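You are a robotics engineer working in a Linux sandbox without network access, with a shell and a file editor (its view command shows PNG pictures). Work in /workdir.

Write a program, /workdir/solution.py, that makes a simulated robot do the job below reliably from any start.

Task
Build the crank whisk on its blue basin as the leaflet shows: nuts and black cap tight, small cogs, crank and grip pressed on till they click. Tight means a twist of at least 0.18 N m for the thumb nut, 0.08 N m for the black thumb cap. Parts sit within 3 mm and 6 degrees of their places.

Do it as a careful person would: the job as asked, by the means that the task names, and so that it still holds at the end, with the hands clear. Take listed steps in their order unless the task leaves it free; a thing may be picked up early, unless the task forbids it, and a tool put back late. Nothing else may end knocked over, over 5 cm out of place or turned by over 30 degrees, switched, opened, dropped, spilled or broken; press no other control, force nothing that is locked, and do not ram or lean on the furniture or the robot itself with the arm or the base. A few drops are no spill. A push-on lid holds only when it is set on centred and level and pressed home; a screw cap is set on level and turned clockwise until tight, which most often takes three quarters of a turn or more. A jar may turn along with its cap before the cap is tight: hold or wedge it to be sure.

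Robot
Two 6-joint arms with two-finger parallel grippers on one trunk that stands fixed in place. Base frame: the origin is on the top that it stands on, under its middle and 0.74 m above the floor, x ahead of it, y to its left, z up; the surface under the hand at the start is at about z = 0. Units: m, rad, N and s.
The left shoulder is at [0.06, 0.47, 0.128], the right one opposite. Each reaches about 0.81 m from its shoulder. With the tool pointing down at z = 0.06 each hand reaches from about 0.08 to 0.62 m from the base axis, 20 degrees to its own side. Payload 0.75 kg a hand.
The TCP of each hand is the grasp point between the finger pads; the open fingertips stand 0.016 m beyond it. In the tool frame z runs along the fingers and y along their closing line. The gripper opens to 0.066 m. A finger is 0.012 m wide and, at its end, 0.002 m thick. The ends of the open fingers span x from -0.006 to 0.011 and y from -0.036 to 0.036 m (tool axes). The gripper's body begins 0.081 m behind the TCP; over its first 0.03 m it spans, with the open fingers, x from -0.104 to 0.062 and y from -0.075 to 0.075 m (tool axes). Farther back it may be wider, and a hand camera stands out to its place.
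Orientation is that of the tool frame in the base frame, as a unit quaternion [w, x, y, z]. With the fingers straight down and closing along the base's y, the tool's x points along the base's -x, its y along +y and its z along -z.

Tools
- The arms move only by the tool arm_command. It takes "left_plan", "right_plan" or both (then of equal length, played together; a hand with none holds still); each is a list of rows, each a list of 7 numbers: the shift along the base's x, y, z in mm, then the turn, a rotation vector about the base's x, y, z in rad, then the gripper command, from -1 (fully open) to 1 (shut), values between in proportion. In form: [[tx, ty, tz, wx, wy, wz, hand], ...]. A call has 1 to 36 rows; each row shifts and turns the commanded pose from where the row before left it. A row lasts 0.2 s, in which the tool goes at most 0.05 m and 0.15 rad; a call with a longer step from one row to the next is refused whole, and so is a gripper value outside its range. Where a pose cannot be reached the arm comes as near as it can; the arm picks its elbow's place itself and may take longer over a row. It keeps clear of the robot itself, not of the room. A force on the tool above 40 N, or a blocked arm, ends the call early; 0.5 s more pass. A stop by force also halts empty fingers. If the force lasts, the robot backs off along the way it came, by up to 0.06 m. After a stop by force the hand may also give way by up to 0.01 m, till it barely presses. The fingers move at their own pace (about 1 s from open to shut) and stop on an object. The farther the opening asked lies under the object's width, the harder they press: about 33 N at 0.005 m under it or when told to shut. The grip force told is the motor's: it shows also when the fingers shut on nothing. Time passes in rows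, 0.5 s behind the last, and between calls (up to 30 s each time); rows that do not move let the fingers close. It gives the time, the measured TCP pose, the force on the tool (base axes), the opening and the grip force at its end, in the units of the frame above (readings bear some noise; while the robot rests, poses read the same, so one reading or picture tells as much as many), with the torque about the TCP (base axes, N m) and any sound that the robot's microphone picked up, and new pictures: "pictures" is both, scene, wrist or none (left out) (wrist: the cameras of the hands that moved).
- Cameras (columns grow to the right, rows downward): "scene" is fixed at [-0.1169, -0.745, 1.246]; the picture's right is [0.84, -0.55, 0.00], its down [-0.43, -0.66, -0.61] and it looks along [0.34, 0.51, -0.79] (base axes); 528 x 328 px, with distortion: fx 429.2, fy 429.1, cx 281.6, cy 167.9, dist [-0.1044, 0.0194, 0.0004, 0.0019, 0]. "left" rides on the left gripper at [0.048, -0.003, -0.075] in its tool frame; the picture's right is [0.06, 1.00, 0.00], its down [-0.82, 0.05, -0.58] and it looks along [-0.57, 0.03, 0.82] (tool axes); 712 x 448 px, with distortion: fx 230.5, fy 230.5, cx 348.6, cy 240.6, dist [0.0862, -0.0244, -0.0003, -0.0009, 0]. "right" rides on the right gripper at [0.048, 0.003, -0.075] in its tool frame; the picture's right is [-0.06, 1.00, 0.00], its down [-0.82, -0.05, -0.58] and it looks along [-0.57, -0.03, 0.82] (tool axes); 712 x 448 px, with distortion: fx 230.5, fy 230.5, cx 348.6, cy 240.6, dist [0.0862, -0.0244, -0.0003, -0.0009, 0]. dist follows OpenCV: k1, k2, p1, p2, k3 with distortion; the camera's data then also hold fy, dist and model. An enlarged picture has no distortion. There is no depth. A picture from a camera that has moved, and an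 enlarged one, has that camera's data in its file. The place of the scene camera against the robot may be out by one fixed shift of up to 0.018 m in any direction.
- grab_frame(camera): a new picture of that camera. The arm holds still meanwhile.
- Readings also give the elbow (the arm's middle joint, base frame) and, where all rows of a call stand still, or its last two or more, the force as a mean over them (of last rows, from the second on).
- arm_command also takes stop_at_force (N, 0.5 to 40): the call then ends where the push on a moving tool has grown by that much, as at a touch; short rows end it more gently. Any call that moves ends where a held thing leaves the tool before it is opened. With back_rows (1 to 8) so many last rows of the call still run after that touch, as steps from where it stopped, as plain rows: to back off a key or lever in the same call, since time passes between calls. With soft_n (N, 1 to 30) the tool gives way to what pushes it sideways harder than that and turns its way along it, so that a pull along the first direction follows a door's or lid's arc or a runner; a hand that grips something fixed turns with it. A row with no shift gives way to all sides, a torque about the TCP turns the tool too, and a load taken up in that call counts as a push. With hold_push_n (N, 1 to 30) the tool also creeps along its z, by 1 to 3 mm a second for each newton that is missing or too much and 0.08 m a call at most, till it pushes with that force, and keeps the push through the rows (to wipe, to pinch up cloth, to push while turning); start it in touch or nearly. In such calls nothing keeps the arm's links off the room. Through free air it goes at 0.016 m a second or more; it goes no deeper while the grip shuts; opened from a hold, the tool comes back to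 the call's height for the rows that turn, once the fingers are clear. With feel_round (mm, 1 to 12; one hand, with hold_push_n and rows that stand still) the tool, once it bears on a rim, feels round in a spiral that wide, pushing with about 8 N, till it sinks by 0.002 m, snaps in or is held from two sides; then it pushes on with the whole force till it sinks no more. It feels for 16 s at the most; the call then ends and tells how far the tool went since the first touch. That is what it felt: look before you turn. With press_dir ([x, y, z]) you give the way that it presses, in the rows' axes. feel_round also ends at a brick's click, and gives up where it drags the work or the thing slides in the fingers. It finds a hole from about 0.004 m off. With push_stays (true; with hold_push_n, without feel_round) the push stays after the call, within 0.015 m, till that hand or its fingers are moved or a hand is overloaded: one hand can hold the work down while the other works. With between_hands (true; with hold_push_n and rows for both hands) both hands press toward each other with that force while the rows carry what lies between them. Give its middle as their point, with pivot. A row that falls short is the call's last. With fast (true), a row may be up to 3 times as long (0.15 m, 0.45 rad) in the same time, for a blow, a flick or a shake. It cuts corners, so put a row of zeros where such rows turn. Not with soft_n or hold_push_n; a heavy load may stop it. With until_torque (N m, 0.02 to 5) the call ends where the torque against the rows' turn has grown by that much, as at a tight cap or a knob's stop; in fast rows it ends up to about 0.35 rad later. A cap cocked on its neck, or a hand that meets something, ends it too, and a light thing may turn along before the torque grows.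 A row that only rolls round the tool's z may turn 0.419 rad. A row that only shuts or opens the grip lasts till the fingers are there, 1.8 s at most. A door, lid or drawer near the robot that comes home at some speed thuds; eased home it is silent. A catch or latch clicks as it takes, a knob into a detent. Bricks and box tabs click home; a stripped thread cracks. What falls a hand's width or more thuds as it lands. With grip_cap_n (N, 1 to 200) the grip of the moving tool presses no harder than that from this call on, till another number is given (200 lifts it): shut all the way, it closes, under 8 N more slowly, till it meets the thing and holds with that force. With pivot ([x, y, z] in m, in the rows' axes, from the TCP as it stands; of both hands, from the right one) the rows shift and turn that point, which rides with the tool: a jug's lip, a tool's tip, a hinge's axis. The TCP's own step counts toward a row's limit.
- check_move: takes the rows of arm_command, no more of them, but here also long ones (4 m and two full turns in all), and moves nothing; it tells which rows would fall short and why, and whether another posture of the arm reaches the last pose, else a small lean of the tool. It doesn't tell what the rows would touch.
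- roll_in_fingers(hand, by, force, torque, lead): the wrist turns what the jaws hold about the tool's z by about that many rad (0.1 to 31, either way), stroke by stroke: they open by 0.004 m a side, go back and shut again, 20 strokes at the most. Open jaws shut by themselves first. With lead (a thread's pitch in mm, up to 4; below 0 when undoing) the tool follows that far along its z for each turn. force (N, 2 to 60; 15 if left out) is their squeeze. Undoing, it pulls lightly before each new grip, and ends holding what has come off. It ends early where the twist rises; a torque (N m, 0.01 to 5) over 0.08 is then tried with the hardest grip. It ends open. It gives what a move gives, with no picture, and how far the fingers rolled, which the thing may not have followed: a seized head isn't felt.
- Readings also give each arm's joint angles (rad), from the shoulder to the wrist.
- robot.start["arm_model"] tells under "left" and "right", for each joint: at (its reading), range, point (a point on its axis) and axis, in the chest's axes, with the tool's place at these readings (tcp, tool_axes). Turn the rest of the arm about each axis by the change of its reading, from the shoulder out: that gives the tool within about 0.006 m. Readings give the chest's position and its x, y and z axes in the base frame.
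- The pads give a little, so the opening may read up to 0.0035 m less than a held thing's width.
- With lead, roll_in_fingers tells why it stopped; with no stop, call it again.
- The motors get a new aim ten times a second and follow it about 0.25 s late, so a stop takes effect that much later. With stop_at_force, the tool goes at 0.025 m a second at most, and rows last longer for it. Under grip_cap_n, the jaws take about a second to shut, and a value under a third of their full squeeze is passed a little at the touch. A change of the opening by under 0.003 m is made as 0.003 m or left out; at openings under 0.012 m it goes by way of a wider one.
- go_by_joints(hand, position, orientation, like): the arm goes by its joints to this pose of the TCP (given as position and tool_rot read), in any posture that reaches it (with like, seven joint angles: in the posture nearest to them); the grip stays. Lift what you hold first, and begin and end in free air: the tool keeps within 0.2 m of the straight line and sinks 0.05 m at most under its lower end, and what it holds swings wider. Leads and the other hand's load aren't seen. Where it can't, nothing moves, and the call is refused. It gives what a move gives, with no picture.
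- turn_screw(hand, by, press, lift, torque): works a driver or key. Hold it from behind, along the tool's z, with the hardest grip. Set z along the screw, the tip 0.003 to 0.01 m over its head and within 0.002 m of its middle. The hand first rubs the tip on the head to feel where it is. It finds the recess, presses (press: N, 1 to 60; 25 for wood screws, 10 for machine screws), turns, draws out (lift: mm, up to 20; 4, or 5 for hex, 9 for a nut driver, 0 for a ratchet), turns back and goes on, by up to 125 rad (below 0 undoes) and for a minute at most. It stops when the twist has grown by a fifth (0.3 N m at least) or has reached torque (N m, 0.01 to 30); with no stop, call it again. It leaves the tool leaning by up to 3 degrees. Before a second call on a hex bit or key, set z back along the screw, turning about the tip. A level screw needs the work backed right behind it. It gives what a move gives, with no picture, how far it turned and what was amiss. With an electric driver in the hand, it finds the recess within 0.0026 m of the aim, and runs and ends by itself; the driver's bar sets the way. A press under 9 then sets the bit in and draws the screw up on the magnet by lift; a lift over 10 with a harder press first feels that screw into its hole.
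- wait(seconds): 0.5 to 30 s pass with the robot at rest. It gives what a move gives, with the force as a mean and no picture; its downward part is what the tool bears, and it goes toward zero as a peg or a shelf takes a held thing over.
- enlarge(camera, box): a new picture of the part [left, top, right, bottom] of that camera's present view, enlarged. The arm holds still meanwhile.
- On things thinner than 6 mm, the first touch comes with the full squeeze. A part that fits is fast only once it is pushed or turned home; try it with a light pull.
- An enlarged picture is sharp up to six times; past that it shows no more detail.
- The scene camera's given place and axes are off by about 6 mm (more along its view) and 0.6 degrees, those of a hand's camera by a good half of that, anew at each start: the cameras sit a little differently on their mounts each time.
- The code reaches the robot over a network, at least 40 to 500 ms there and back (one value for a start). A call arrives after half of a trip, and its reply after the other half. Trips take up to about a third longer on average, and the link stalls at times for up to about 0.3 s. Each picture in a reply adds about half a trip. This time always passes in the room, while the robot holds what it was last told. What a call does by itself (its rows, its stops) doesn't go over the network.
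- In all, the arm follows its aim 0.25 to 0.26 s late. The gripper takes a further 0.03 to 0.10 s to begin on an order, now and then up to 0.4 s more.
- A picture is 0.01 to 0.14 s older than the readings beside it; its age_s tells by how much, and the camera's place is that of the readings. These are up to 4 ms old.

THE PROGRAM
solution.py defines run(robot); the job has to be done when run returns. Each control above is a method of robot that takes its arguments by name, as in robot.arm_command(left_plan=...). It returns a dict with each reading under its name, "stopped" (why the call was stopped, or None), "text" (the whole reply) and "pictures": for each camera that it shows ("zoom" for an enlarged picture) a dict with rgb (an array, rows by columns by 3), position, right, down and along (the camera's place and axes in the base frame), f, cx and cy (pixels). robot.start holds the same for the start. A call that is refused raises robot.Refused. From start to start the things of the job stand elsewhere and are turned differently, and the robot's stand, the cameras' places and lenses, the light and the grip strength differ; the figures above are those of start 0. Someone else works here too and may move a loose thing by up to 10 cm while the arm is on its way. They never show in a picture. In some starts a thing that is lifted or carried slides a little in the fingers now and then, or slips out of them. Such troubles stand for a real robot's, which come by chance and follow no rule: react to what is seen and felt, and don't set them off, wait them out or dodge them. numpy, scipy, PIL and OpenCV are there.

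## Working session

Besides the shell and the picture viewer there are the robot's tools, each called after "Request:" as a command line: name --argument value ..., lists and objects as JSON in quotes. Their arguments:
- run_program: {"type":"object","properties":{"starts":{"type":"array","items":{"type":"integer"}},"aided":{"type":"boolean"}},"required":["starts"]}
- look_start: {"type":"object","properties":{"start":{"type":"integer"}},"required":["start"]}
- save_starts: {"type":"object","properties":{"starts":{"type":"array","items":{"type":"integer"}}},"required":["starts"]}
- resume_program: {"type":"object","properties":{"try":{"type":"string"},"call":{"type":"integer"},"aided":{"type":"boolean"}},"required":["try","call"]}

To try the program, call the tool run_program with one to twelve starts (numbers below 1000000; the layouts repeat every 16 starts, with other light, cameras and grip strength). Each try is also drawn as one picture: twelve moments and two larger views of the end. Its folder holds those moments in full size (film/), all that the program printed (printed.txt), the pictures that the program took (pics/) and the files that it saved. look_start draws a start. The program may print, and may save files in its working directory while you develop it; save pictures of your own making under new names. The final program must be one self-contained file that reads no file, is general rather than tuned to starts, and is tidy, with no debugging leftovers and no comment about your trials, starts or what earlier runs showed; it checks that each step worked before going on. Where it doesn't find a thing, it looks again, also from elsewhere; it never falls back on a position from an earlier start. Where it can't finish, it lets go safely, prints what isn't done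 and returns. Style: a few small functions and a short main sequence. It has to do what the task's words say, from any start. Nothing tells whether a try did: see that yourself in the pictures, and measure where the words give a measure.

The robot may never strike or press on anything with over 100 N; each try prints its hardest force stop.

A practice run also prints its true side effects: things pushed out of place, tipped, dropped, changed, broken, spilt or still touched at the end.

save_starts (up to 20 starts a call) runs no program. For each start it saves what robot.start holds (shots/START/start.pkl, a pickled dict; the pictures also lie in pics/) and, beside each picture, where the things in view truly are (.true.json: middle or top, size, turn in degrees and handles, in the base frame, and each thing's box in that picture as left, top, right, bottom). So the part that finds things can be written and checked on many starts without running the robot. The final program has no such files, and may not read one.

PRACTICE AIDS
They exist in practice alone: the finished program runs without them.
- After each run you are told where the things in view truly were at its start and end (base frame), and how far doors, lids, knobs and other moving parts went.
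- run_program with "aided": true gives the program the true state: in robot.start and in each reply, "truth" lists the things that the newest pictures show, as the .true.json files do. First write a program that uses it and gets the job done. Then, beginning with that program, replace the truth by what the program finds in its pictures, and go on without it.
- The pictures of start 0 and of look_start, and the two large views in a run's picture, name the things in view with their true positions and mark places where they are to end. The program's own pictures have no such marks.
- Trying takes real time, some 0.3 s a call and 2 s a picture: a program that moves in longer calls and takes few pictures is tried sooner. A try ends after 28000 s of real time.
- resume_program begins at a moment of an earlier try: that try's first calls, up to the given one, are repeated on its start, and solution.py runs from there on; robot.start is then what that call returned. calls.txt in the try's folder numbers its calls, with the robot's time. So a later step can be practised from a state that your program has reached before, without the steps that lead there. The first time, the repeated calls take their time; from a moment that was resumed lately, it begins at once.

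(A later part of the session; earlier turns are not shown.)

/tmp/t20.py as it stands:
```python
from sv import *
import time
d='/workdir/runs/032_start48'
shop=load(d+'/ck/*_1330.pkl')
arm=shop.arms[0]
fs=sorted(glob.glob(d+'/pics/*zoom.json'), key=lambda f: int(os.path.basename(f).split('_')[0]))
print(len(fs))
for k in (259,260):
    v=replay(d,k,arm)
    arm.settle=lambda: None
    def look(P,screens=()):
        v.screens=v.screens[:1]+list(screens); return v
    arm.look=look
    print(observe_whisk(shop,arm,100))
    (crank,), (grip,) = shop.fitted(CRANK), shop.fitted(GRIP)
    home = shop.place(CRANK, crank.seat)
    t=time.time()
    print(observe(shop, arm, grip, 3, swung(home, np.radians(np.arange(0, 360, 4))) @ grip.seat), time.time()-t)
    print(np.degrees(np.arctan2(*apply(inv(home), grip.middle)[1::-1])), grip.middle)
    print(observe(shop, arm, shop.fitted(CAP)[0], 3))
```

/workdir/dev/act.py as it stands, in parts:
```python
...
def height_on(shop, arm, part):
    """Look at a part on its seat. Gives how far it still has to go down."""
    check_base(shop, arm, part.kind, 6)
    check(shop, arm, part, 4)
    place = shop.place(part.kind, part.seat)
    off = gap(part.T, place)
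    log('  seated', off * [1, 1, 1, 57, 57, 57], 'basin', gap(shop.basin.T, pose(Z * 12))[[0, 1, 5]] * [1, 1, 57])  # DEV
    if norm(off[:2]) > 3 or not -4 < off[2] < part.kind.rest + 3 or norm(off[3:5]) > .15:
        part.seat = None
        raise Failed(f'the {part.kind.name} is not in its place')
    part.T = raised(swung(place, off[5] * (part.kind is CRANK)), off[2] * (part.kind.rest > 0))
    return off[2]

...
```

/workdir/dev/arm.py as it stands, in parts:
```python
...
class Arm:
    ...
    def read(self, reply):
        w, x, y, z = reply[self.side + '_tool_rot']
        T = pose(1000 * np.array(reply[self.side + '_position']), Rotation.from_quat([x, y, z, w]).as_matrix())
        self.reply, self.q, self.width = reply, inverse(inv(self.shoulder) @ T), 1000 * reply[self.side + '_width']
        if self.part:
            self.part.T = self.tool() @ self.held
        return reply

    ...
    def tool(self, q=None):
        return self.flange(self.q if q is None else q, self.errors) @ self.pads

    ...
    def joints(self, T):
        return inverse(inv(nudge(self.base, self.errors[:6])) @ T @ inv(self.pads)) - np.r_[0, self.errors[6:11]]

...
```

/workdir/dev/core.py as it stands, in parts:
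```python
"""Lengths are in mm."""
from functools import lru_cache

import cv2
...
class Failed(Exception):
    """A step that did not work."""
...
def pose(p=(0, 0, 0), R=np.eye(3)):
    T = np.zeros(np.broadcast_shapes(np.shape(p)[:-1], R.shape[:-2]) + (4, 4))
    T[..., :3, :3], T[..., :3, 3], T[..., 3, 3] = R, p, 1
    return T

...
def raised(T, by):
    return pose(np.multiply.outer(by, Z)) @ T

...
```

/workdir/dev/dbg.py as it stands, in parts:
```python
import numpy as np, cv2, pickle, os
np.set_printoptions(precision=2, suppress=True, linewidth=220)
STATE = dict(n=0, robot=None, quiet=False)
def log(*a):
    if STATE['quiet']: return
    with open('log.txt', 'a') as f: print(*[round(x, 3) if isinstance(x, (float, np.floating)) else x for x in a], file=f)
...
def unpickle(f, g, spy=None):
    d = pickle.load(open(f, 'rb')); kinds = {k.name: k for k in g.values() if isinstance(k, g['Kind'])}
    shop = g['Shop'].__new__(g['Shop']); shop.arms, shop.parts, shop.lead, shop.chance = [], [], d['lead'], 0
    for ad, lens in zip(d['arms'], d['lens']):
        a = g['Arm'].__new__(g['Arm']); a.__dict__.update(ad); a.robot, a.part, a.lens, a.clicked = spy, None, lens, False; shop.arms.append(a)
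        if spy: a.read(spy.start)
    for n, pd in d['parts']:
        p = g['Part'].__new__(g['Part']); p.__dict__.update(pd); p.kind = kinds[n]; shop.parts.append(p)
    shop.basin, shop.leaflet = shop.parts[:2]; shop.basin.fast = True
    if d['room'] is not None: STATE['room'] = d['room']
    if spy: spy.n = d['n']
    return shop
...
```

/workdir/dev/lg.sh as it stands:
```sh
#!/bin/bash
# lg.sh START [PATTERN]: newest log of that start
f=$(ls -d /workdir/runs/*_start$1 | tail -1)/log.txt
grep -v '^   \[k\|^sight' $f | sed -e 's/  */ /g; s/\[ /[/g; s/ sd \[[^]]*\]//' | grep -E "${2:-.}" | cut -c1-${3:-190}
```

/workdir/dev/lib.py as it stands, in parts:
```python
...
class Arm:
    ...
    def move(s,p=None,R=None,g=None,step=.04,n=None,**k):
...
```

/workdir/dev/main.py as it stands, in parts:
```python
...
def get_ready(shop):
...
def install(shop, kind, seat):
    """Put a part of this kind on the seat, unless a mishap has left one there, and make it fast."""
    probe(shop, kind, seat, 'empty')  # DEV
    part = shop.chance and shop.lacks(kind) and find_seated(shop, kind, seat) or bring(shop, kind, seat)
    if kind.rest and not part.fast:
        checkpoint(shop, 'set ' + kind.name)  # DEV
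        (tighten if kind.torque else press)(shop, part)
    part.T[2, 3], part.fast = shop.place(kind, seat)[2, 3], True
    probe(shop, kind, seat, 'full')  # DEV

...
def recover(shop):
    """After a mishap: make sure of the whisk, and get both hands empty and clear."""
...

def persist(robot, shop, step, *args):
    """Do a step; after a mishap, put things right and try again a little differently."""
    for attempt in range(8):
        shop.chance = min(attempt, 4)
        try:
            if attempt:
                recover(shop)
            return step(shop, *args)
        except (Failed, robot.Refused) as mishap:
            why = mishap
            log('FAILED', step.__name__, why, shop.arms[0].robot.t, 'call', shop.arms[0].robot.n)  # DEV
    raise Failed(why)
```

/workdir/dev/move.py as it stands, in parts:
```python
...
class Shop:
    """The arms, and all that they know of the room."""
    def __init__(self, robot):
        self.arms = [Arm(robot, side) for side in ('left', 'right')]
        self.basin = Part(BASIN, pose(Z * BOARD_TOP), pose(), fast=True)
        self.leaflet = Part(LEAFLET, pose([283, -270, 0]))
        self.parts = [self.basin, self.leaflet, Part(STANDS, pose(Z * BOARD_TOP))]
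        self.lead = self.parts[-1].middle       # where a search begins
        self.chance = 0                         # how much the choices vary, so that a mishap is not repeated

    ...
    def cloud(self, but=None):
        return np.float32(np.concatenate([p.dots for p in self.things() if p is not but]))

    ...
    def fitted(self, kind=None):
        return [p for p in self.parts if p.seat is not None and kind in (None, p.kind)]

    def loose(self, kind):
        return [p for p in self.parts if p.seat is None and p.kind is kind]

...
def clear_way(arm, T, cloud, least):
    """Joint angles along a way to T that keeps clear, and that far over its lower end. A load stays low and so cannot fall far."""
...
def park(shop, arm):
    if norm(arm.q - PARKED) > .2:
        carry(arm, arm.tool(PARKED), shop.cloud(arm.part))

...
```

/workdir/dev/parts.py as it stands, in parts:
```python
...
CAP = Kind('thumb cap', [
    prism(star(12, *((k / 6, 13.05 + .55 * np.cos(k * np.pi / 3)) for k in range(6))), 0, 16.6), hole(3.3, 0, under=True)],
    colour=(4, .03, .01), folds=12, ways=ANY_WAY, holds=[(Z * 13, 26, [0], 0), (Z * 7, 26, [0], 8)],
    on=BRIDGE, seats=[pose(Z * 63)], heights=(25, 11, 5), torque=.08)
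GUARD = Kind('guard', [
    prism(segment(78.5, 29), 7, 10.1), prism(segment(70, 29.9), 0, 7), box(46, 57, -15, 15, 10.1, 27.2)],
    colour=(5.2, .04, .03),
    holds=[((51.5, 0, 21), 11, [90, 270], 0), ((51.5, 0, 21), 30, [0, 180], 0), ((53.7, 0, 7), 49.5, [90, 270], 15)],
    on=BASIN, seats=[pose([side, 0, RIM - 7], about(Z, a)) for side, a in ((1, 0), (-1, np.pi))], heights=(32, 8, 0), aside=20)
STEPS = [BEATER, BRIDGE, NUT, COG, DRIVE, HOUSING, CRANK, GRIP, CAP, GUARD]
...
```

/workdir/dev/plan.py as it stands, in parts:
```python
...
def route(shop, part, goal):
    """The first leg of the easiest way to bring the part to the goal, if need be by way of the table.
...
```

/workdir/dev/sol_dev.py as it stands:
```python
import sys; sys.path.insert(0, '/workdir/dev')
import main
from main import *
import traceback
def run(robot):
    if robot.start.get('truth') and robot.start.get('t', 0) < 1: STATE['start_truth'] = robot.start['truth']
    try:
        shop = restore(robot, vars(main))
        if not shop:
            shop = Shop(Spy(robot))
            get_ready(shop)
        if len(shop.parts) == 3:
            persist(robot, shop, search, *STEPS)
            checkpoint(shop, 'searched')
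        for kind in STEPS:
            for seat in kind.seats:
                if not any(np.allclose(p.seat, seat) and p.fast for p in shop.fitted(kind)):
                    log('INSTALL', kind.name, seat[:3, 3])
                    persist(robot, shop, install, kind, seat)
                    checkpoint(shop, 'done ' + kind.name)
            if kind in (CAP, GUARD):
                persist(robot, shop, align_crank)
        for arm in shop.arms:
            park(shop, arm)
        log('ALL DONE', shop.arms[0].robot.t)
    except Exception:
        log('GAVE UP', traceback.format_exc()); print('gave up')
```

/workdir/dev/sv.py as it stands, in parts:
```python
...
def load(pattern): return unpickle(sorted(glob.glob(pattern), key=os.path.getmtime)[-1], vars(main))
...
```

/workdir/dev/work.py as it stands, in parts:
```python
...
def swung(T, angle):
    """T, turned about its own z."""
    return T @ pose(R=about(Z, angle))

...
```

```bash
cd /workdir && python - <<'EOF'
def sub(f, a, b):
    s=open(f).read(); assert s.count(a)==1, (f, a, s.count(a)); open(f,'w').write(s.replace(a,b))
A='dev/act.py'
sub(A, "    part.T = raised(swung(place, off[5] * (part.kind is CRANK)), off[2] * (part.kind.rest > 0))\n",
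 "    part.T = pose(part.middle, swung(place, off[5] * (part.kind is CRANK))[:3, :3]) @ pose(-part.kind.middle)\n")
sub('dev/main.py', "    part.T[2, 3], part.fast = shop.place(kind, seat)[2, 3], True\n", "    part.T[:3, 3], part.fast = shop.place(kind, seat)[:3, 3], True\n")
EOF
cat > /tmp/t21.py <<'EOF'
from sv import *
import time
d='/workdir/runs/034_start52'
fs=sorted(glob.glob(d+'/ck/*.pkl'),key=os.path.getmtime)
shop=load(fs[6]); print([ (p.kind.name) for p in shop.fitted()])
class R: t=0
for arm in shop.arms: arm.robot=R
for part in shop.loose(DRIVE)+shop.loose(GUARD)+shop.loose(HOUSING):
    goal=shop.place(part.kind,part.kind.seats[0])
    cost,arm,G,width,place,direct=route(shop,part,goal)
    arm.part=None; arm.opening=width+14; arm.width=width; arm.q=PARKED.copy()
    t=time.time(); p=clear_way(arm,part.T@G@pose(Z*-40),shop.cloud(),0); print('empty',time.time()-t, len(p)); print(arm.tool(p)[:,:3,3].T.round().astype(int))
    arm.q=arm.joints(raised(part.T@G,30)); arm.part,arm.held=part,inv(G); arm.opening=0
    for least in (0,100):
        t=time.time(); p=clear_way(arm,raised(place,70)@G,shop.cloud(part),least); print(part.kind.name,time.time()-t, len(p)); print(arm.tool(p)[:,:3,3].T.round().astype(int))
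    arm.q=p[-1]
    p=clear_way(arm,arm.tool(),shop.cloud(part),0); print(len(p))
    p=clear_way(arm,raised(arm.tool(),30),shop.cloud(part),0); print(arm.tool(p)[:,2,3].round())
EOF
dev/py /tmp/t21.py 2>&1 | cut -c1-200 | head -70
```

```text
['basin', 'bridge', 'beater', 'beater', 'thumb nut']
empty 0.031093120574951172 17
[[ -67  -60  -54  -48  -42  -37  -33  -29  -25  -23  -20  -19  -17  -17  -17  -17  -19]
 [-454 -444 -434 -423 -412 -400 -388 -376 -363 -349 -336 -322 -308 -294 -279 -265 -250]
 [ 322  323  323  324  324  325  315  294  272  250  228  205  183  160  137  114   91]]
drive cog 0.09502744674682617 17
[[ -10   -5    0    3    7   10   12   14   15   15   15   14   13   11    8    4    0]
 [-223 -211 -198 -185 -172 -159 -145 -131 -117 -103  -88  -74  -59  -44  -29  -15   -1]
 [  86   87   88  112  136  160  184  208  208  207  207  206  228  236  247  232  230]]
drive cog 0.08929824829101562 21
[[ -15  -15  -15  -15   -9   -4    0    4    7   10   12   14   15   15   15   14   13   11    8    4    0]
 [-235 -235 -235 -235 -224 -211 -199 -186 -173 -159 -145 -131 -117 -103  -88  -74  -59  -44  -29  -15   -1]
 [ 107  129  152  174  199  201  203  205  206  207  207  208  208  207  207  206  228  236  247  232  230]]
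17
[230. 230. 230. 230. 230. 230. 230. 230. 230. 230. 230. 230. 230. 230. 242. 254. 260.]
empty 0.029497385025024414 17
[[ -72  -71  -70  -70  -70  -72  -75  -80  -86  -94 -102 -112 -123 -136 -150 -165 -182]
 [-450 -437 -424 -409 -394 -379 -364 -348 -332 -316 -300 -284 -268 -252 -237 -222 -207]
 [ 320  319  318  317  316  316  302  279  257  234  212  189  167  145  123  101   79]]
guard 0.07015562057495117 17
[[-156 -147 -138 -128 -118 -107  -96  -83  -70  -57  -43  -28  -14    1   16   31   46]
 [-194 -176 -159 -143 -127 -112  -98  -84  -71  -58  -46  -34  -25  -17  -10   -4    1]
 [  77   79   81   83  110  136  162  163  188  213  222  235  232  228  224  219  200]]
guard 0.0708160400390625 21
[[-163 -163 -163 -163 -156 -147 -138 -129 -118 -107  -95  -83  -70  -57  -43  -28  -14    1   16   31   46]
 [-211 -211 -211 -211 -194 -176 -159 -143 -127 -112  -97  -83  -70  -58  -46  -34  -25  -17  -10   -4    1]
 [  97  121  144  167  196  200  204  208  210  212  213  214  214  213  222  235  232  228  224  219  200]]
17
[200. 200. 200. 200. 200. 200. 200. 200. 200. 200. 200. 200. 200. 200. 214. 228. 230.]
empty 0.030084609985351562 17
[[ -60  -49  -38  -26  -15   -3    8   19   30   40   49   57   64   70   75   78   80]
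 [-460 -454 -448 -440 -431 -421 -410 -397 -383 -368 -353 -338 -322 -304 -287 -269 -250]
 [ 317  299  280  261  241  221  199  176  153  128  126  124  122  118  114  110   82]]
guard 0.08702731132507324 17
[[  83   84   85   85   85   84   83   82   81   79   76   73   70   66   62   58   53]
 [-249 -234 -218 -202 -186 -170 -154 -138 -121 -106  -90  -74  -59  -44  -29  -15    0]
 [  95  116  137  159  158  157  156  156  179  180  180  181  183  184  186  189  203]]
guard 0.08467626571655273 20
[[  83   83   83   84   85   86   86   86   85   84   83   81   79   76   73   70   66   62   58   53]
 [-265 -265 -265 -249 -233 -217 -201 -185 -169 -153 -137 -121 -106  -90  -74  -59  -44  -29  -15    0]
 [  98  121  145  165  186  184  183  181  180  180  179  179  180  180  181  183  184  186  189  203]]
17
[203. 203. 203. 203. 203. 203. 203. 203. 203. 203. 203. 203. 203. 203. 217. 231. 233.]
empty 0.03218483924865723 17
[[ -66  -57  -49  -40  -32  -23  -14   -6    3   11   20   29   37   46   55   64   73]
 [-463 -463 -463 -463 -463 -464 -465 -465 -466 -468 -469 -471 -473 -476 -479 -483 -487]
 [ 322  322  323  323  323  324  308  284  261  238  214  190  166  142  118   93   68]]
housing 0.06352543830871582 18
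[[  98  108  116  122  126  129  129  127  122  115  106   95   81   65   46   46   25    1]
 [-452 -428 -403 -376 -349 -320 -291 -262 -231 -201 -171 -142 -112  -83  -54  -54  -27   -1]
 [  64   90   92   93   94   95   95   95   95   95  120  144  167  190  213  223  235  217]]
housing 0.05810713768005371 21
[[  87   87   87   87   98  108  116  122  127  129  129  127  123  116  107   96   82   65   46   25    1]
 [-475 -475 -475 -475 -453 -429 -404 -378 -350 -322 -293 -263 -233 -203 -172 -142 -112  -83  -54  -27   -1]
 [  87  111  135  159  186  189  191  193  194  195  196  196  196  196  195  194  192  215  223  235  217]]
17
[217. 217. 217. 217. 217. 217. 217. 217. 217. 217. 217. 217. 217. 217. 230. 243. 247.]
```

```bash
cd /workdir && python - <<'EOF'
def sub(f, a, b):
    s=open(f).read(); assert s.count(a)==1, (f, a, s.count(a)); open(f,'w').write(s.replace(a,b))
M='dev/main.py'
s=open(M).read()
a=s.index('def persist')
s=s[:a]+'''def persist(shop, step, *args):
    """Do a step; after a mishap, put things right and try again a little differently."""
    for attempt in range(8):
        shop.chance = min(attempt, 4)
        try:
            if attempt:
                recover(shop)
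            return step(shop, *args)
        except shop.mishaps as mishap:
            why = mishap
            log('FAILED', step.__name__, repr(why), shop.arms[0].robot.t, 'call', shop.arms[0].robot.n, '' if isinstance(why, Failed) else traceback.format_exc())  # DEV
    raise Failed(why)

def withdraw(shop):
    for arm in shop.arms:
        park(shop, arm)

def run(robot):
    shop = Shop(robot)
    todo = [(kind, seat) for kind in STEPS for seat in kind.seats]
    try:
        get_ready(shop)
        persist(shop, search, *STEPS)
        for kind, seat in list(todo):
            persist(shop, install, kind, seat)
            todo.pop(0)
        persist(shop, align_crank)
        persist(shop, withdraw)
        print('The whisk is built.')
    except shop.mishaps as why:
        print(f'Stopped: {why}. Not done:', ', '.join(kind.name for kind, _ in todo) or 'the last check')
        with suppress(*shop.mishaps):
            if all(arm.sightings for arm in shop.arms):
                recover(shop)
                withdraw(shop)
'''
open(M,'w').write(s)
sub('dev/core.py', "from functools import lru_cache\n", "from contextlib import suppress\nfrom functools import lru_cache\n")
sub('dev/move.py', "        self.chance = 0 ", "        self.mishaps = Failed, robot.Refused, ValueError, cv2.error\n        self.chance = 0 ")
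sub('dev/dbg.py', "import numpy as np, cv2, pickle, os\n", "import numpy as np, cv2, pickle, os, traceback\n")
sub('dev/dbg.py', "shop.basin.fast = True\n", "shop.basin.fast = True\n    if spy: shop.mishaps = g['Failed'], spy.Refused, ValueError, cv2.error\n")
s=open('dev/sol_dev.py').read().replace('persist(robot, shop','persist(shop').replace("def run(robot):\n","def run(robot):\n    STATE['probe'] = True\n").replace("            if kind in (CAP, GUARD):\n                persist(shop, align_crank)\n","        persist(shop, align_crank)\n")
open('dev/sol_dev.py','w').write(s)
EOF
cat > dev/build.py <<'EOF'
"""python dev/build.py [out]: the self-contained program from the dev modules."""
import re, sys
text = ''
for name in 'core arm parts move see work find plan act main'.split():
    text += ''.join(l for l in open(f'/workdir/dev/{name}.py') if not l.rstrip().endswith('# DEV')) + '\n'
text = re.sub(r'\n{3,}', '\n\n', text)
text = re.sub(r'\n\n(?=(def |class |@|# -----))', '\n\n\n', text)
text = re.sub(r'(?m)^(    [^\n]*\n)\n(?=[A-Z_]+(, [A-Z_]+)* = )', r'\1\n\n', text)
open(sys.argv[1] if sys.argv[1:] else '/workdir/solution.py', 'w').write(text.rstrip() + '\n')
EOF
python dev/build.py /tmp/built.py && cd /tmp && python -c "
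import built, time; print(len(open('/tmp/built.py').read().split('\n')))" && python -m pyflakes /tmp/built.py; cd /workdir; cp dev/sol_dev.py solution.py; cat solution.py; sed -i 's/observe(shop, arm, grip, 3, swung.*grip.seat), time/check(shop, arm, grip, 3, [180]), time/' /tmp/t20.py; dev/py /tmp/t20.py 2>&1 | tail -12
```

```text
1603
import sys; sys.path.insert(0, '/workdir/dev')
import main
from main import *
import traceback
def run(robot):
    STATE['probe'] = True
    if robot.start.get('truth') and robot.start.get('t', 0) < 1: STATE['start_truth'] = robot.start['truth']
    try:
        shop = restore(robot, vars(main))
        if not shop:
            shop = Shop(Spy(robot))
            get_ready(shop)
        if len(shop.parts) == 3:
            persist(shop, search, *STEPS)
            checkpoint(shop, 'searched')
        for kind in STEPS:
            for seat in kind.seats:
                if not any(np.allclose(p.seat, seat) and p.fast for p in shop.fitted(kind)):
                    log('INSTALL', kind.name, seat[:3, 3])
                    persist(shop, install, kind, seat)
                    checkpoint(shop, 'done ' + kind.name)
        persist(shop, align_crank)
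        for arm in shop.arms:
            park(shop, arm)
        log('ALL DONE', shop.arms[0].robot.t)
    except Exception:
        log('GAVE UP', traceback.format_exc()); print('gave up')
304
True
None 0.3579573631286621
-117.15722436121733 [-49.14  25.54 186.33]
True
True
None 0.3482480049133301
-116.77131914129887 [-49.32  24.94 184.66]
True
python3.13: No module named pyflakes
```

Request:
run_program --starts '[71,72,73,75,77,78]' --aided true

```text
start 71: the program ran to its end; ended at 1900 s after 1516 calls; force stops 2, the hardest at 52 N; side effects: none; picture: runs/035_start71/film.png
truly, at the start (base frame, m): eared whisking basin middle [0.345, -0.05, 0.072], turned -90.0 degrees; whisk bridge middle [0.335, 0.25, 0.061], turned -90.0 degrees; wire beater middle [0.478, 0.159, 0.068], turned 37.0 degrees; wire beater middle [0.184, 0.149, 0.068], turned -2.0 degrees; splash guard middle [0.426, -0.304, 0.027], turned -4.0 degrees; splash guard middle [0.24, -0.514, 0.026], turned 25.0 degrees; drive cog middle [0.189, -0.209, 0.038], turned -177.0 degrees; cog housing middle [0.455, -0.44, 0.026], turned -90.0 degrees; small cog middle [0.299, -0.197, 0.022], turned 151.0 degrees; thumb nut middle [0.519, 0.25, 0.012], turned 104.0 degrees; small cog middle [0.168, -0.317, 0.016], turned -164.0 degrees; thumb nut middle [0.22, 0.367, 0.02], turned -123.0 degrees; crank arm middle [0.303, -0.321, 0.027], turned -65.0 degrees; black thumb cap middle [0.403, 0.328, 0.021], turned -110.0 degrees; crank grip middle [0.312, -0.42, 0.024], turned -62.0 degrees; whisk board middle [0.345, -0.05, 0.016], turned -90.0 degrees
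truly, at the end (base frame, m): eared whisking basin middle [0.346, -0.05, 0.072], turned -92.0 degrees; whisk bridge middle [0.346, -0.051, 0.144], turned 88.0 degrees; wire beater middle [0.347, -0.016, 0.08], turned 14.0 degrees; wire beater middle [0.345, -0.085, 0.08], turned -3.0 degrees; splash guard middle [0.361, -0.331, 0.027], turned -60.0 degrees; splash guard middle [0.402, -0.052, 0.115], turned -93.0 degrees; drive cog middle [0.346, -0.051, 0.143], turned 166.0 degrees; cog housing middle [0.347, -0.05, 0.133], turned -92.0 degrees; small cog middle [0.347, -0.016, 0.128], turned -116.0 degrees; thumb nut middle [0.343, -0.147, 0.125], turned 66.0 degrees; thumb nut middle [0.349, 0.047, 0.125], turned 112.0 degrees; crank arm middle [0.345, -0.077, 0.172], turned -92.0 degrees; black thumb cap middle [0.346, -0.051, 0.179], turned -6.0 degrees; crank grip middle [0.344, -0.107, 0.185], turned -70.0 degrees

start 72: the program ran to its end; ended at 2018 s after 1622 calls; force stops 0; side effects: none; picture: runs/035_start72/film.png
truly, at the start (base frame, m): eared whisking basin middle [0.345, 0.0, 0.072], turned -90.0 degrees; whisk bridge middle [0.335, 0.3, 0.061], turned -90.0 degrees; wire beater middle [0.493, 0.021, 0.068], turned 142.0 degrees; wire beater middle [0.445, 0.377, 0.068], turned -23.0 degrees; splash guard middle [0.464, -0.265, 0.027], turned 80.0 degrees; splash guard middle [0.367, -0.225, 0.027], turned -90.0 degrees; drive cog middle [0.293, -0.158, 0.038], turned -9.0 degrees; cog housing middle [0.462, -0.474, 0.024], turned -85.0 degrees; small cog middle [0.154, -0.219, 0.013], turned 90.0 degrees; thumb nut middle [0.183, 0.371, 0.02], turned -151.0 degrees; small cog middle [0.207, -0.263, 0.022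], turned 162.0 degrees; thumb nut middle [0.216, 0.232, 0.02], turned -136.0 degrees; crank arm middle [0.372, -0.413, 0.027], turned -140.0 degrees; black thumb cap middle [0.185, 0.286, 0.021], turned -109.0 degrees; crank grip middle [0.291, -0.433, 0.024], turned -57.0 degrees; whisk board middle [0.345, 0.0, 0.016], turned -90.0 degrees
truly, at the end (base frame, m): eared whisking basin middle [0.346, -0.006, 0.072], turned -83.0 degrees; whisk bridge middle [0.347, -0.005, 0.144], turned -84.0 degrees; wire beater middle [0.342, 0.028, 0.08], turned 140.0 degrees; wire beater middle [0.35, -0.039, 0.08], turned -68.0 degrees; splash guard middle [0.402, 0.002, 0.115], turned -83.0 degrees; splash guard middle [0.303, -0.303, 0.027], turned -60.0 degrees; drive cog middle [0.346, -0.005, 0.143], turned -39.0 degrees; cog housing middle [0.345, -0.004, 0.131], turned 98.0 degrees; thumb nut middle [0.357, -0.102, 0.125], turned -31.0 degrees; thumb nut middle [0.335, 0.091, 0.125], turned -162.0 degrees; crank arm middle [0.349, -0.03, 0.172], turned -83.0 degrees; black thumb cap middle [0.347, -0.005, 0.179], turned 67.0 degrees; crank grip middle [0.353, -0.06, 0.185], turned -94.0 degrees; whisk leaflet middle [0.625, -0.321, 0.133], turned -91.0 degrees

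start 73: the program ran to its end; ended at 1935 s after 1472 calls; force stops 0; side effects: cw guard0 is still touched; picture: runs/035_start73/film.png
truly, at the start (base frame, m): eared whisking basin middle [0.347, -0.013, 0.072], turned -90.0 degrees; whisk bridge middle [0.336, 0.287, 0.061], turned -90.0 degrees; wire beater middle [0.479, 0.149, 0.068], turned -43.0 degrees; wire beater middle [0.478, 0.277, 0.068], turned 150.0 degrees; splash guard middle [0.459, -0.238, 0.027], turned -90.0 degrees; splash guard middle [0.375, -0.283, 0.027], turned 101.0 degrees; drive cog middle [0.279, -0.331, 0.038], turned -63.0 degrees; cog housing middle [0.334, -0.444, 0.026], turned 154.0 degrees; small cog middle [0.234, -0.044, 0.022], turned 178.0 degrees; thumb nut middle [0.167, -0.035, 0.013], turned 88.0 degrees; small cog middle [0.484, -0.396, 0.022], turned -121.0 degrees; thumb nut middle [0.233, 0.408, 0.02], turned -180.0 degrees; crank arm middle [0.21, -0.239, 0.027], turned 79.0 degrees; black thumb cap middle [0.187, 0.272, 0.021], turned -81.0 degrees; crank grip middle [0.231, -0.157, 0.024], turned -105.0 degrees; whisk board middle [0.347, -0.013, 0.016], turned -90.0 degrees
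truly, at the end (base frame, m): eared whisking basin middle [0.346, -0.018, 0.072], turned -84.0 degrees; whisk bridge middle [0.346, -0.018, 0.144], turned 96.0 degrees; wire beater middle [0.35, -0.052, 0.08], turned -67.0 degrees; splash guard middle [0.402, -0.012, 0.115], turned -83.0 degrees; splash guard middle [0.375, -0.283, 0.027], turned 101.0 degrees; drive cog middle [0.346, -0.018, 0.143], turned -157.0 degrees; cog housing middle [0.346, -0.017, 0.131], turned 96.0 degrees; small cog middle [0.35, -0.052, 0.128], turned -73.0 degrees; thumb nut middle [0.356, -0.115, 0.125], turned -80.0 degrees; small cog middle [0.343, 0.016, 0.128], turned -133.0 degrees; thumb nut middle [0.336, 0.078, 0.125], turned 74.0 degrees; crank arm middle [0.346, -0.044, 0.172], turned -90.0 degrees; black thumb cap middle [0.346, -0.018, 0.179], turned -175.0 degrees; crank grip middle [0.346, -0.074, 0.185], turned -68.0 degrees; whisk board middle [0.347, -0.013, 0.016], turned -90.0 degrees; whisk leaflet middle [0.625, -0.27, 0.133], turned -90.0 degrees
gave up

start 75: the program ran to its end; ended at 2071 s after 1530 calls; force stops 0; side effects: none; picture: runs/035_start75/film.png
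truly, at the start (base frame, m): eared whisking basin middle [0.345, 0.0, 0.072], turned -90.0 degrees; whisk bridge middle [0.335, 0.3, 0.061], turned -90.0 degrees; wire beater middle [0.508, 0.133, 0.068], turned 120.0 degrees; wire beater middle [0.419, 0.278, 0.068], turned -122.0 degrees; splash guard middle [0.457, -0.225, 0.027], turned -90.0 degrees; splash guard middle [0.367, -0.225, 0.027], turned -90.0 degrees; drive cog middle [0.239, -0.16, 0.038], turned 132.0 degrees; cog housing middle [0.303, -0.39, 0.026], turned 68.0 degrees; small cog middle [0.239, -0.015, 0.022], turned -180.0 degrees; thumb nut middle [0.223, 0.077, 0.02], turned 79.0 degrees; small cog middle [0.191, -0.024, 0.022], turned 15.0 degrees; thumb nut middle [0.193, 0.188, 0.02], turned 57.0 degrees; crank arm middle [0.183, -0.24, 0.027], turned -97.0 degrees; black thumb cap middle [0.314, 0.158, 0.021], turned -67.0 degrees; crank grip middle [0.397, -0.415, 0.025], turned 21.0 degrees; whisk board middle [0.345, 0.0, 0.016], turned -90.0 degrees
truly, at the end (base frame, m): eared whisking basin middle [0.346, -0.001, 0.072], turned -90.0 degrees; whisk bridge middle [0.345, -0.001, 0.144], turned -90.0 degrees; wire beater middle [0.346, -0.035, 0.08], turned 106.0 degrees; wire beater middle [0.346, 0.033, 0.08], turned -149.0 degrees; splash guard middle [0.433, -0.144, 0.027], turned -92.0 degrees; splash guard middle [0.385, -0.343, 0.027], turned -61.0 degrees; drive cog middle [0.345, -0.001, 0.143], turned 82.0 degrees; cog housing middle [0.345, 0.0, 0.131], turned -90.0 degrees; small cog middle [0.346, -0.035, 0.128], turned -169.0 degrees; thumb nut middle [0.346, 0.096, 0.125], turned 31.0 degrees; thumb nut middle [0.346, -0.098, 0.125], turned -146.0 degrees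; crank arm middle [0.346, -0.026, 0.172], turned -89.0 degrees; black thumb cap middle [0.345, -0.001, 0.179], turned -29.0 degrees; crank grip middle [0.346, -0.057, 0.185], turned -59.0 degrees

start 77: the program ran to its end; ended at 1804 s after 1365 calls; force stops 0; side effects: none; picture: runs/035_start77/film.png
truly, at the start (base frame, m): eared whisking basin middle [0.345, -0.05, 0.072], turned -90.0 degrees; whisk bridge middle [0.335, 0.25, 0.061], turned -90.0 degrees; wire beater middle [0.48, 0.033, 0.068], turned -112.0 degrees; wire beater middle [0.458, 0.205, 0.068], turned -79.0 degrees; splash guard middle [0.457, -0.275, 0.027], turned -90.0 degrees; splash guard middle [0.367, -0.275, 0.027], turned -90.0 degrees; drive cog middle [0.199, -0.289, 0.038], turned -93.0 degrees; cog housing middle [0.448, -0.402, 0.026], turned 169.0 degrees; small cog middle [0.254, -0.524, 0.01], turned 171.0 degrees; thumb nut middle [0.196, 0.151, 0.02], turned 33.0 degrees; small cog middle [0.184, -0.1, 0.022], turned -22.0 degrees; thumb nut middle [0.202, 0.242, 0.02], turned -172.0 degrees; crank arm middle [0.347, -0.488, 0.027], turned 6.0 degrees; black thumb cap middle [0.216, -0.05, 0.021], turned -88.0 degrees; crank grip middle [0.516, -0.562, 0.012], turned -96.0 degrees; whisk board middle [0.345, -0.05, 0.016], turned -90.0 degrees
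truly, at the end (base frame, m): eared whisking basin middle [0.345, -0.051, 0.072], turned -92.0 degrees; whisk bridge middle [0.345, -0.052, 0.144], turned 88.0 degrees; wire beater middle [0.344, -0.085, 0.08], turned -138.0 degrees; splash guard middle [0.4, -0.054, 0.115], turned -91.0 degrees; splash guard middle [0.292, -0.049, 0.115], turned 88.0 degrees; drive cog middle [0.345, -0.052, 0.143], turned 151.0 degrees; cog housing middle [0.346, -0.052, 0.131], turned -92.0 degrees; thumb nut middle [0.349, 0.045, 0.125], turned -30.0 degrees; small cog middle [0.347, -0.017, 0.128], turned 26.0 degrees; thumb nut middle [0.342, -0.148, 0.125], turned -39.0 degrees; crank arm middle [0.344, -0.077, 0.172], turned -92.0 degrees; black thumb cap middle [0.345, -0.052, 0.179], turned -77.0 degrees; crank grip middle [0.343, -0.108, 0.185], turned 45.0 degrees; whisk leaflet middle [0.629, -0.324, 0.133], turned -89.0 degrees

start 78: the program ran to its end; ended at 980 s after 625 calls; force stops 0; side effects: none; picture: runs/035_start78/film.png
truly, at the start (base frame, m): eared whisking basin middle [0.344, -0.004, 0.072], turned -90.0 degrees; whisk bridge middle [0.333, 0.296, 0.061], turned -90.0 degrees; wire beater middle [0.611, 0.027, 0.022], turned 92.0 degrees; wire beater middle [0.422, 0.273, 0.068], turned 87.0 degrees; splash guard middle [0.456, -0.229, 0.027], turned -90.0 degrees; splash guard middle [0.366, -0.229, 0.027], turned -90.0 degrees; drive cog middle [0.183, -0.098, 0.038], turned 104.0 degrees; cog housing middle [0.444, -0.417, 0.026], turned -76.0 degrees; small cog middle [0.151, 0.149, 0.012], turned -73.0 degrees; thumb nut middle [0.163, 0.337, 0.013], turned 77.0 degrees; small cog middle [0.216, -0.482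, 0.013], turned 0.0 degrees; thumb nut middle [0.186, 0.213, 0.02], turned -126.0 degrees; crank arm middle [0.218, -0.341, 0.027], turned -137.0 degrees; black thumb cap middle [0.265, 0.137, 0.021], turned 172.0 degrees; crank grip middle [0.339, -0.362, 0.024], turned 142.0 degrees; whisk board middle [0.344, -0.004, 0.016], turned -90.0 degrees
truly, at the end (base frame, m): eared whisking basin middle [0.343, -0.001, 0.072], turned -88.0 degrees; whisk bridge middle [0.344, -0.002, 0.144], turned -88.0 degrees; wire beater middle [0.342, 0.033, 0.08], turned 123.0 degrees; wire beater middle [0.344, -0.035, 0.08], turned 62.0 degrees; splash guard middle [0.456, -0.229, 0.027], turned -90.0 degrees; splash guard middle [0.366, -0.229, 0.027], turned -90.0 degrees; drive cog middle [0.183, -0.098, 0.038], turned 104.0 degrees; cog housing middle [0.444, -0.417, 0.026], turned -76.0 degrees; small cog middle [0.151, 0.149, 0.012], turned -73.0 degrees; thumb nut middle [0.163, 0.337, 0.013], turned 79.0 degrees; small cog middle [0.216, -0.482, 0.013], turned 0.0 degrees; thumb nut middle [0.34, 0.096, 0.125], turned -156.0 degrees; crank arm middle [0.218, -0.341, 0.027], turned -137.0 degrees; black thumb cap middle [0.265, 0.137, 0.021], turned 172.0 degrees; crank grip middle [0.339, -0.362, 0.024], turned 142.0 degrees; whisk board middle [0.344, -0.004, 0.016], turned -90.0 degrees
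gave up
```

```bash
cd /workdir; for s in 71 72 73 75 77 78; do echo "== $s"; dev/lg.sh $s 'FAILED|GAVE UP|ALL DONE|>>.*(stopped|thud)' 170 | grep -v 'torque' | head -24; done
```

```text
== 71
FAILED install Failed('the beater is not where it was') 333.1 call 289 
 >> 1322.5 stopped in row 1 (right hand): the force on the tool passed its limit at 40 N (the readings are from after the stop); the commanded pose is now the measured on
 >> 1327.1 stopped in row 1 (right hand): the force on the tool passed its limit at 52 N (the readings are from after the stop); the commanded pose is now the measured on
FAILED install Failed('the crank is not well in the hand') 1327.1 call 1048 
FAILED install Failed('the crank is not well in the hand') 1348.4 call 1067 
FAILED install Failed('the whisk is not where it was') 1449.8 call 1169 
FAILED install Failed('the guard has slipped') 1736.9 call 1391 
FAILED install Failed('the guard has slipped') 1842.1 call 1478 
ALL DONE 1899.5
== 72
 >> 933.2 stopped in row 1 (right hand): the held thing left the tool; the commanded pose is now the measured one
FAILED install Failed('the whisk is not where it was') 944.3 call 714 
FAILED install Failed('the small cog is not where it was') 1045.4 call 805 
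FAILED install Failed('the guard has slipped') 1893.4 call 1522 
FAILED install Failed('the guard has slipped') 1951.0 call 1564 
ALL DONE 2018.3
== 73
 >> 1044.9 stopped in row 1 (right hand): the held thing left the tool; the commanded pose is now the measured one
FAILED install Failed('the whisk is not where it was') 1056.6 call 766 
FAILED install Failed('the guard has slipped') 1917.9 call 1458 
FAILED install Failed('no way is clear') 1920.5 call 1460 
FAILED install Failed('no way is clear') 1922.9 call 1462 
FAILED install Failed('no way is clear') 1925.3 call 1464 
FAILED install Failed('no way is clear') 1927.7 call 1466 
FAILED install Failed('no way is clear') 1930.2 call 1468 
FAILED install Failed('no way is clear') 1932.5 call 1470 
FAILED install Failed('no way is clear') 1934.9 call 1472 
GAVE UP Traceback (most recent call last):
== 75
FAILED install Failed('the guard is not where it was') 1888.2 call 1391 
FAILED install Failed('the guard has slipped') 1959.0 call 1453 
FAILED install error("OpenCV(4.12.0) /io/opencv/modules/imgproc/src/imgwarp.cpp:1703: error: (-215:Assertion failed) !_map1.empty() in function 'remap'\n") 1973.6 call 14
FAILED install error("OpenCV(4.12.0) /io/opencv/modules/imgproc/src/imgwarp.cpp:1703: error: (-215:Assertion failed) !_map1.empty() in function 'remap'\n") 1980.1 call 14
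FAILED install error("OpenCV(4.12.0) /io/opencv/modules/imgproc/src/imgwarp.cpp:1703: error: (-215:Assertion failed) !_map1.empty() in function 'remap'\n") 1986.5 call 14
ALL DONE 2070.4
== 77
ALL DONE 1803.7
== 78
FAILED install Failed('the thumb nut is not well in the hand') 936.2 call 586 
FAILED install Refused('it found no way there; nothing moved') 977.0 call 619 Traceback (most recent call last):
FAILED install Refused('it found no way there; nothing moved') 977.0 call 620 Traceback (most recent call last):
FAILED install Refused('it found no way there; nothing moved') 977.0 call 621 Traceback (most recent call last):
FAILED install Refused('it found no way there; nothing moved') 977.0 call 622 Traceback (most recent call last):
FAILED install Refused('it found no way there; nothing moved') 977.0 call 623 Traceback (most recent call last):
FAILED install Refused('it found no way there; nothing moved') 977.0 call 624 Traceback (most recent call last):
FAILED install Refused('it found no way there; nothing moved') 977.0 call 625 Traceback (most recent call last):
GAVE UP Traceback (most recent call last):
```

```bash
cd /workdir && grep -h PROBE runs/035_*/log.txt | sed 's/  */ /g; s/small cog/cog/; s/thumb //; s/drive cog/drive/' | awk '{k=$3" "$2; a[k]=a[k]" "$4"/"$5} END{for(k in a) print k":"a[k]}' | sort | cut -c1-220
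```

```text
beater empty: 0.017/0.516 0.031/0.854 0.024/0.499 0.032/0.968 0.036/0.604 0.034/0.945 0.022/0.758 0.062/0.924 0.031/0.443 0.021/0.732 0.037/0.777 0.032/0.942
beater full: 0.508/0.714 0.498/0.737 0.611/0.938 0.579/0.771 0.499/0.909 0.573/0.889 0.559/0.886 0.561/0.722 0.562/0.616 0.547/0.883 0.614/0.906
bridge empty: 0.127/0.488 0.149/0.545 0.132/0.424 0.156/0.441 0.199/0.552 0.166/0.485
bridge full: 0.697/0.848 0.82/0.721 0.653/0.796 0.788/0.597 0.747/0.721 0.798/0.7
cap empty: 0.262/0.105 0.227/0.118 0.266/0.1 0.255/0.169 0.245/0.103
cap full: 0.82/0.825 0.809/0.748 0.876/0.818 0.871/0.824 0.843/0.766
cog empty: 0.046/0.0 0.041/0.0 0.048/0.001 0.05/0.0 0.045/0.001 0.053/0.001 0.057/0.001 0.056/0.001 0.051/0.0 0.045/0.0
cog full: 0.697/0.67 0.682/0.637 0.684/0.614 0.678/0.712 0.756/0.708 0.738/0.709 0.745/0.672 0.757/0.517 0.742/0.611
crank empty: 0.199/0.071 0.225/0.077 0.223/0.121 0.232/0.074 0.242/0.071
crank full: 0.756/0.721 0.841/0.743 0.784/0.693 0.778/0.744
drive empty: 0.066/0.0 0.079/0.001 0.122/0.001 0.114/0.001 0.083/0.001
drive full: 0.708/0.428 0.732/0.364 0.786/0.535 0.747/0.594 0.766/0.434
grip empty: 0.367/0.0 0.303/0.0 0.411/0.0 0.375/0.0 0.32/0.0
grip full: 0.767/0.54 0.771/0.554 0.75/0.529 0.825/0.57
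guard empty: 0.48/0.62 0.505/0.358 0.483/0.515 0.45/0.321 0.476/0.519 0.422/0.187 0.344/0.293 0.488/0.672 0.403/0.324
guard full: 0.724/0.894 0.67/0.886 0.574/0.923
housing empty: 0.275/0.0 0.486/0.0 0.403/0.0 0.491/0.0 0.51/0.0
housing full: 0.557/0.184 0.869/0.193 0.912/0.215 0.845/0.182 0.861/0.22
nut empty: 0.108/0.001 0.16/0.001 0.167/0.002 0.133/0.001 0.114/0.001 0.166/0.001 0.156/0.003 0.129/0.001 0.131/0.0 0.203/0.001 0.122/0.001 0.171/0.002
nut full: 0.829/0.697 0.806/0.786 0.824/0.703 0.806/0.642 0.737/0.563 0.848/0.616 0.862/0.661 0.853/0.781 0.867/0.676
```

```bash
cd /workdir && for s in 71 72; do echo "== $s"; sed 's/  */ /g; s/\[ /[/g' runs/035_start$s/log.txt | awk '/INSTALL guard/{p=1} p' | grep -v -E '^ (relax|\[k|aim|lower)' | grep -B7 -A1 'slipped' | cut -c1-190 | head -40; done
```

```text
== 71
 route guard 2.379 direct 2.379 right take 0.135 put 2.244 left 0.0 G [0. 0. -1.] 30.0 to [3.09 0.13 98.87] [0. 0. 1.]
 route guard 4.611 direct 4.611 right take 2.271 put 2.34 left 0.0 G [0. 0. -1.] 30.0 to [3.09 0.13 98.87] [0. 0. 1.]
 travel right [80.12 -253.35 86.94] spare 5.0 top 310.499
 see guard 0.61 at [76.95 -307.19 12.72] moved [-0.04 -0.02 -2.16 0.04 0.46 -0.17] | err [0.09 -0.62 -0.61] tilt 0.3/0 yaw -4.0
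 see guard 0.56 at [76.97 -306.98 12.41] moved [0.02 0.21 -0.31 0.16 0.1 0.01] | err [0.12 -0.45 -0.77] tilt 0.3/0 yaw -4.0
 width 31.0 28.7 held0 [53.81 -0.21 31.2 ]
 see guard 0.4 at [75.35 -309.1 40.65] moved [-0.25 -0.22 -0.03 0.27 0.04 -0.35] | err [-0.47 -0.48 -0.86] tilt 0.2/1 yaw -4.0
FAILED install Failed('the guard has slipped') 1736.9 call 1391 
 travel right [-6.85 -73.59 313.21] spare 1.439 top 313.211
--
 see guard 0.61 at [-30.02 -310.94 11.48] moved [-0.43 0.2 -0.62 0.15 -0.11 0.03] | err [0.3 0.81 -0.97] tilt 1.5/0 yaw -60.0
 see guard 0.59 at [-29.71 -310.89 11.79] moved [0.32 0.06 0.31 0.14 0. 0.13] | err [0.56 0.94 -0.59] tilt 1.4/0 yaw -60.0
 width 31.0 28.6 held0 [53.76 0.9 31.17]
 see guard 0.45 at [-31.12 -312.88 40.43] moved [0.66 -0.12 -0.56 1.07 -1.45 -0.1 ] | err [0.05 0.45 0.21] tilt 2.4/1 yaw -60.0
 held [53.25 0.48 31.73] [0.04 -0.01 -1. ] width 31.0
 travel right [-74.02 2.61 243.83] spare 2.418 top 268.666
 see guard 0.4 at [-19.76 1.38 215.03] moved [-0.03 0.58 1.39 -0.54 -2.42 0.16] | err [-0.04 -0.86 -0.83] tilt 2.7/3 yaw 88.0
FAILED install Failed('the guard has slipped') 1842.1 call 1478 
 travel right [10.75 -77.64 314.52] spare 0.01 top 314.517
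== 72
 see guard 0.5 at [-30.38 -224.44 11.07] moved [-0.59 -0.31 0.22 -0.14 -0.48 -0.01] | err [0.82 0.62 -0.33] tilt 2.2/0 yaw -90.0
 see guard 0.53 at [-30.29 -224.52 11.28] moved [0.09 -0.08 0.21 0.13 0.01 0.05] | err [0.92 0.55 -0.13] tilt 2.1/0 yaw -90.0
 width 31.0 32.7 held0 [54.33 0.41 31.98]
 see guard 0.49 at [-31.39 -225.7 41.13] moved [0.51 -0.24 0.2 -0.26 -1.14 -0.11] | err [0.64 0.25 1.32] tilt 2.9/0 yaw -90.0
 held [53.82 0.17 31.79] [0.03 0.01 -1. ] width 31.0
 travel right [-73.68 -12.84 243.43] spare 1.101 top 270.88
 see guard 0.35 at [-20.31 -7.6 213.6 ] moved [0.06 0.29 1.14 -0.04 -2.04 0.09] | err [-0.18 -1.55 0.29] tilt 2.1/3 yaw 96.0
FAILED install Failed('the guard has slipped') 1893.4 call 1522 
 travel right [-11.74 -103.23 305.92] spare 4.407 top 305.922
--
 see guard 0.56 at [-26.54 -328.4 11.37] moved [0.09 -0.73 -1.17 0.31 -0.47 0.13] | err [0.69 0.19 -0.51] tilt 1.7/0 yaw -60.0
 see guard 0.52 at [-26.93 -328.02 12.07] moved [-0.39 0.38 0.7 -0.03 0.27 0.01] | err [0.37 0.59 -0.05] tilt 1.5/0 yaw -60.0
 width 31.0 34.0 held0 [52.92 0.3 33.1 ]
 see guard 0.47 at [-28.53 -329.22 41.3 ] moved [0.43 -0.14 -0.46 0.45 -1.44 0. ] | err [-0.39 1.06 1.26] tilt 2.6/0 yaw -60.0
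 held [52.62 -0.04 33.56] [0.04 0.02 -1. ] width 31.0
 travel right [-72.73 -12.31 244.64] spare 0.017 top 258.205
 see guard 0.4 at [-20.26 -7.82 212.64] moved [-0.02 0.01 0.9 0.19 -1.86 -0.05] | err [-0.07 -1.51 -0.26] tilt 1.6/3 yaw 96.0
FAILED install Failed('the guard has slipped') 1951.0 call 1564 
 travel right [-67.43 -53.4 311.42] spare 8.131 top 311.424
```

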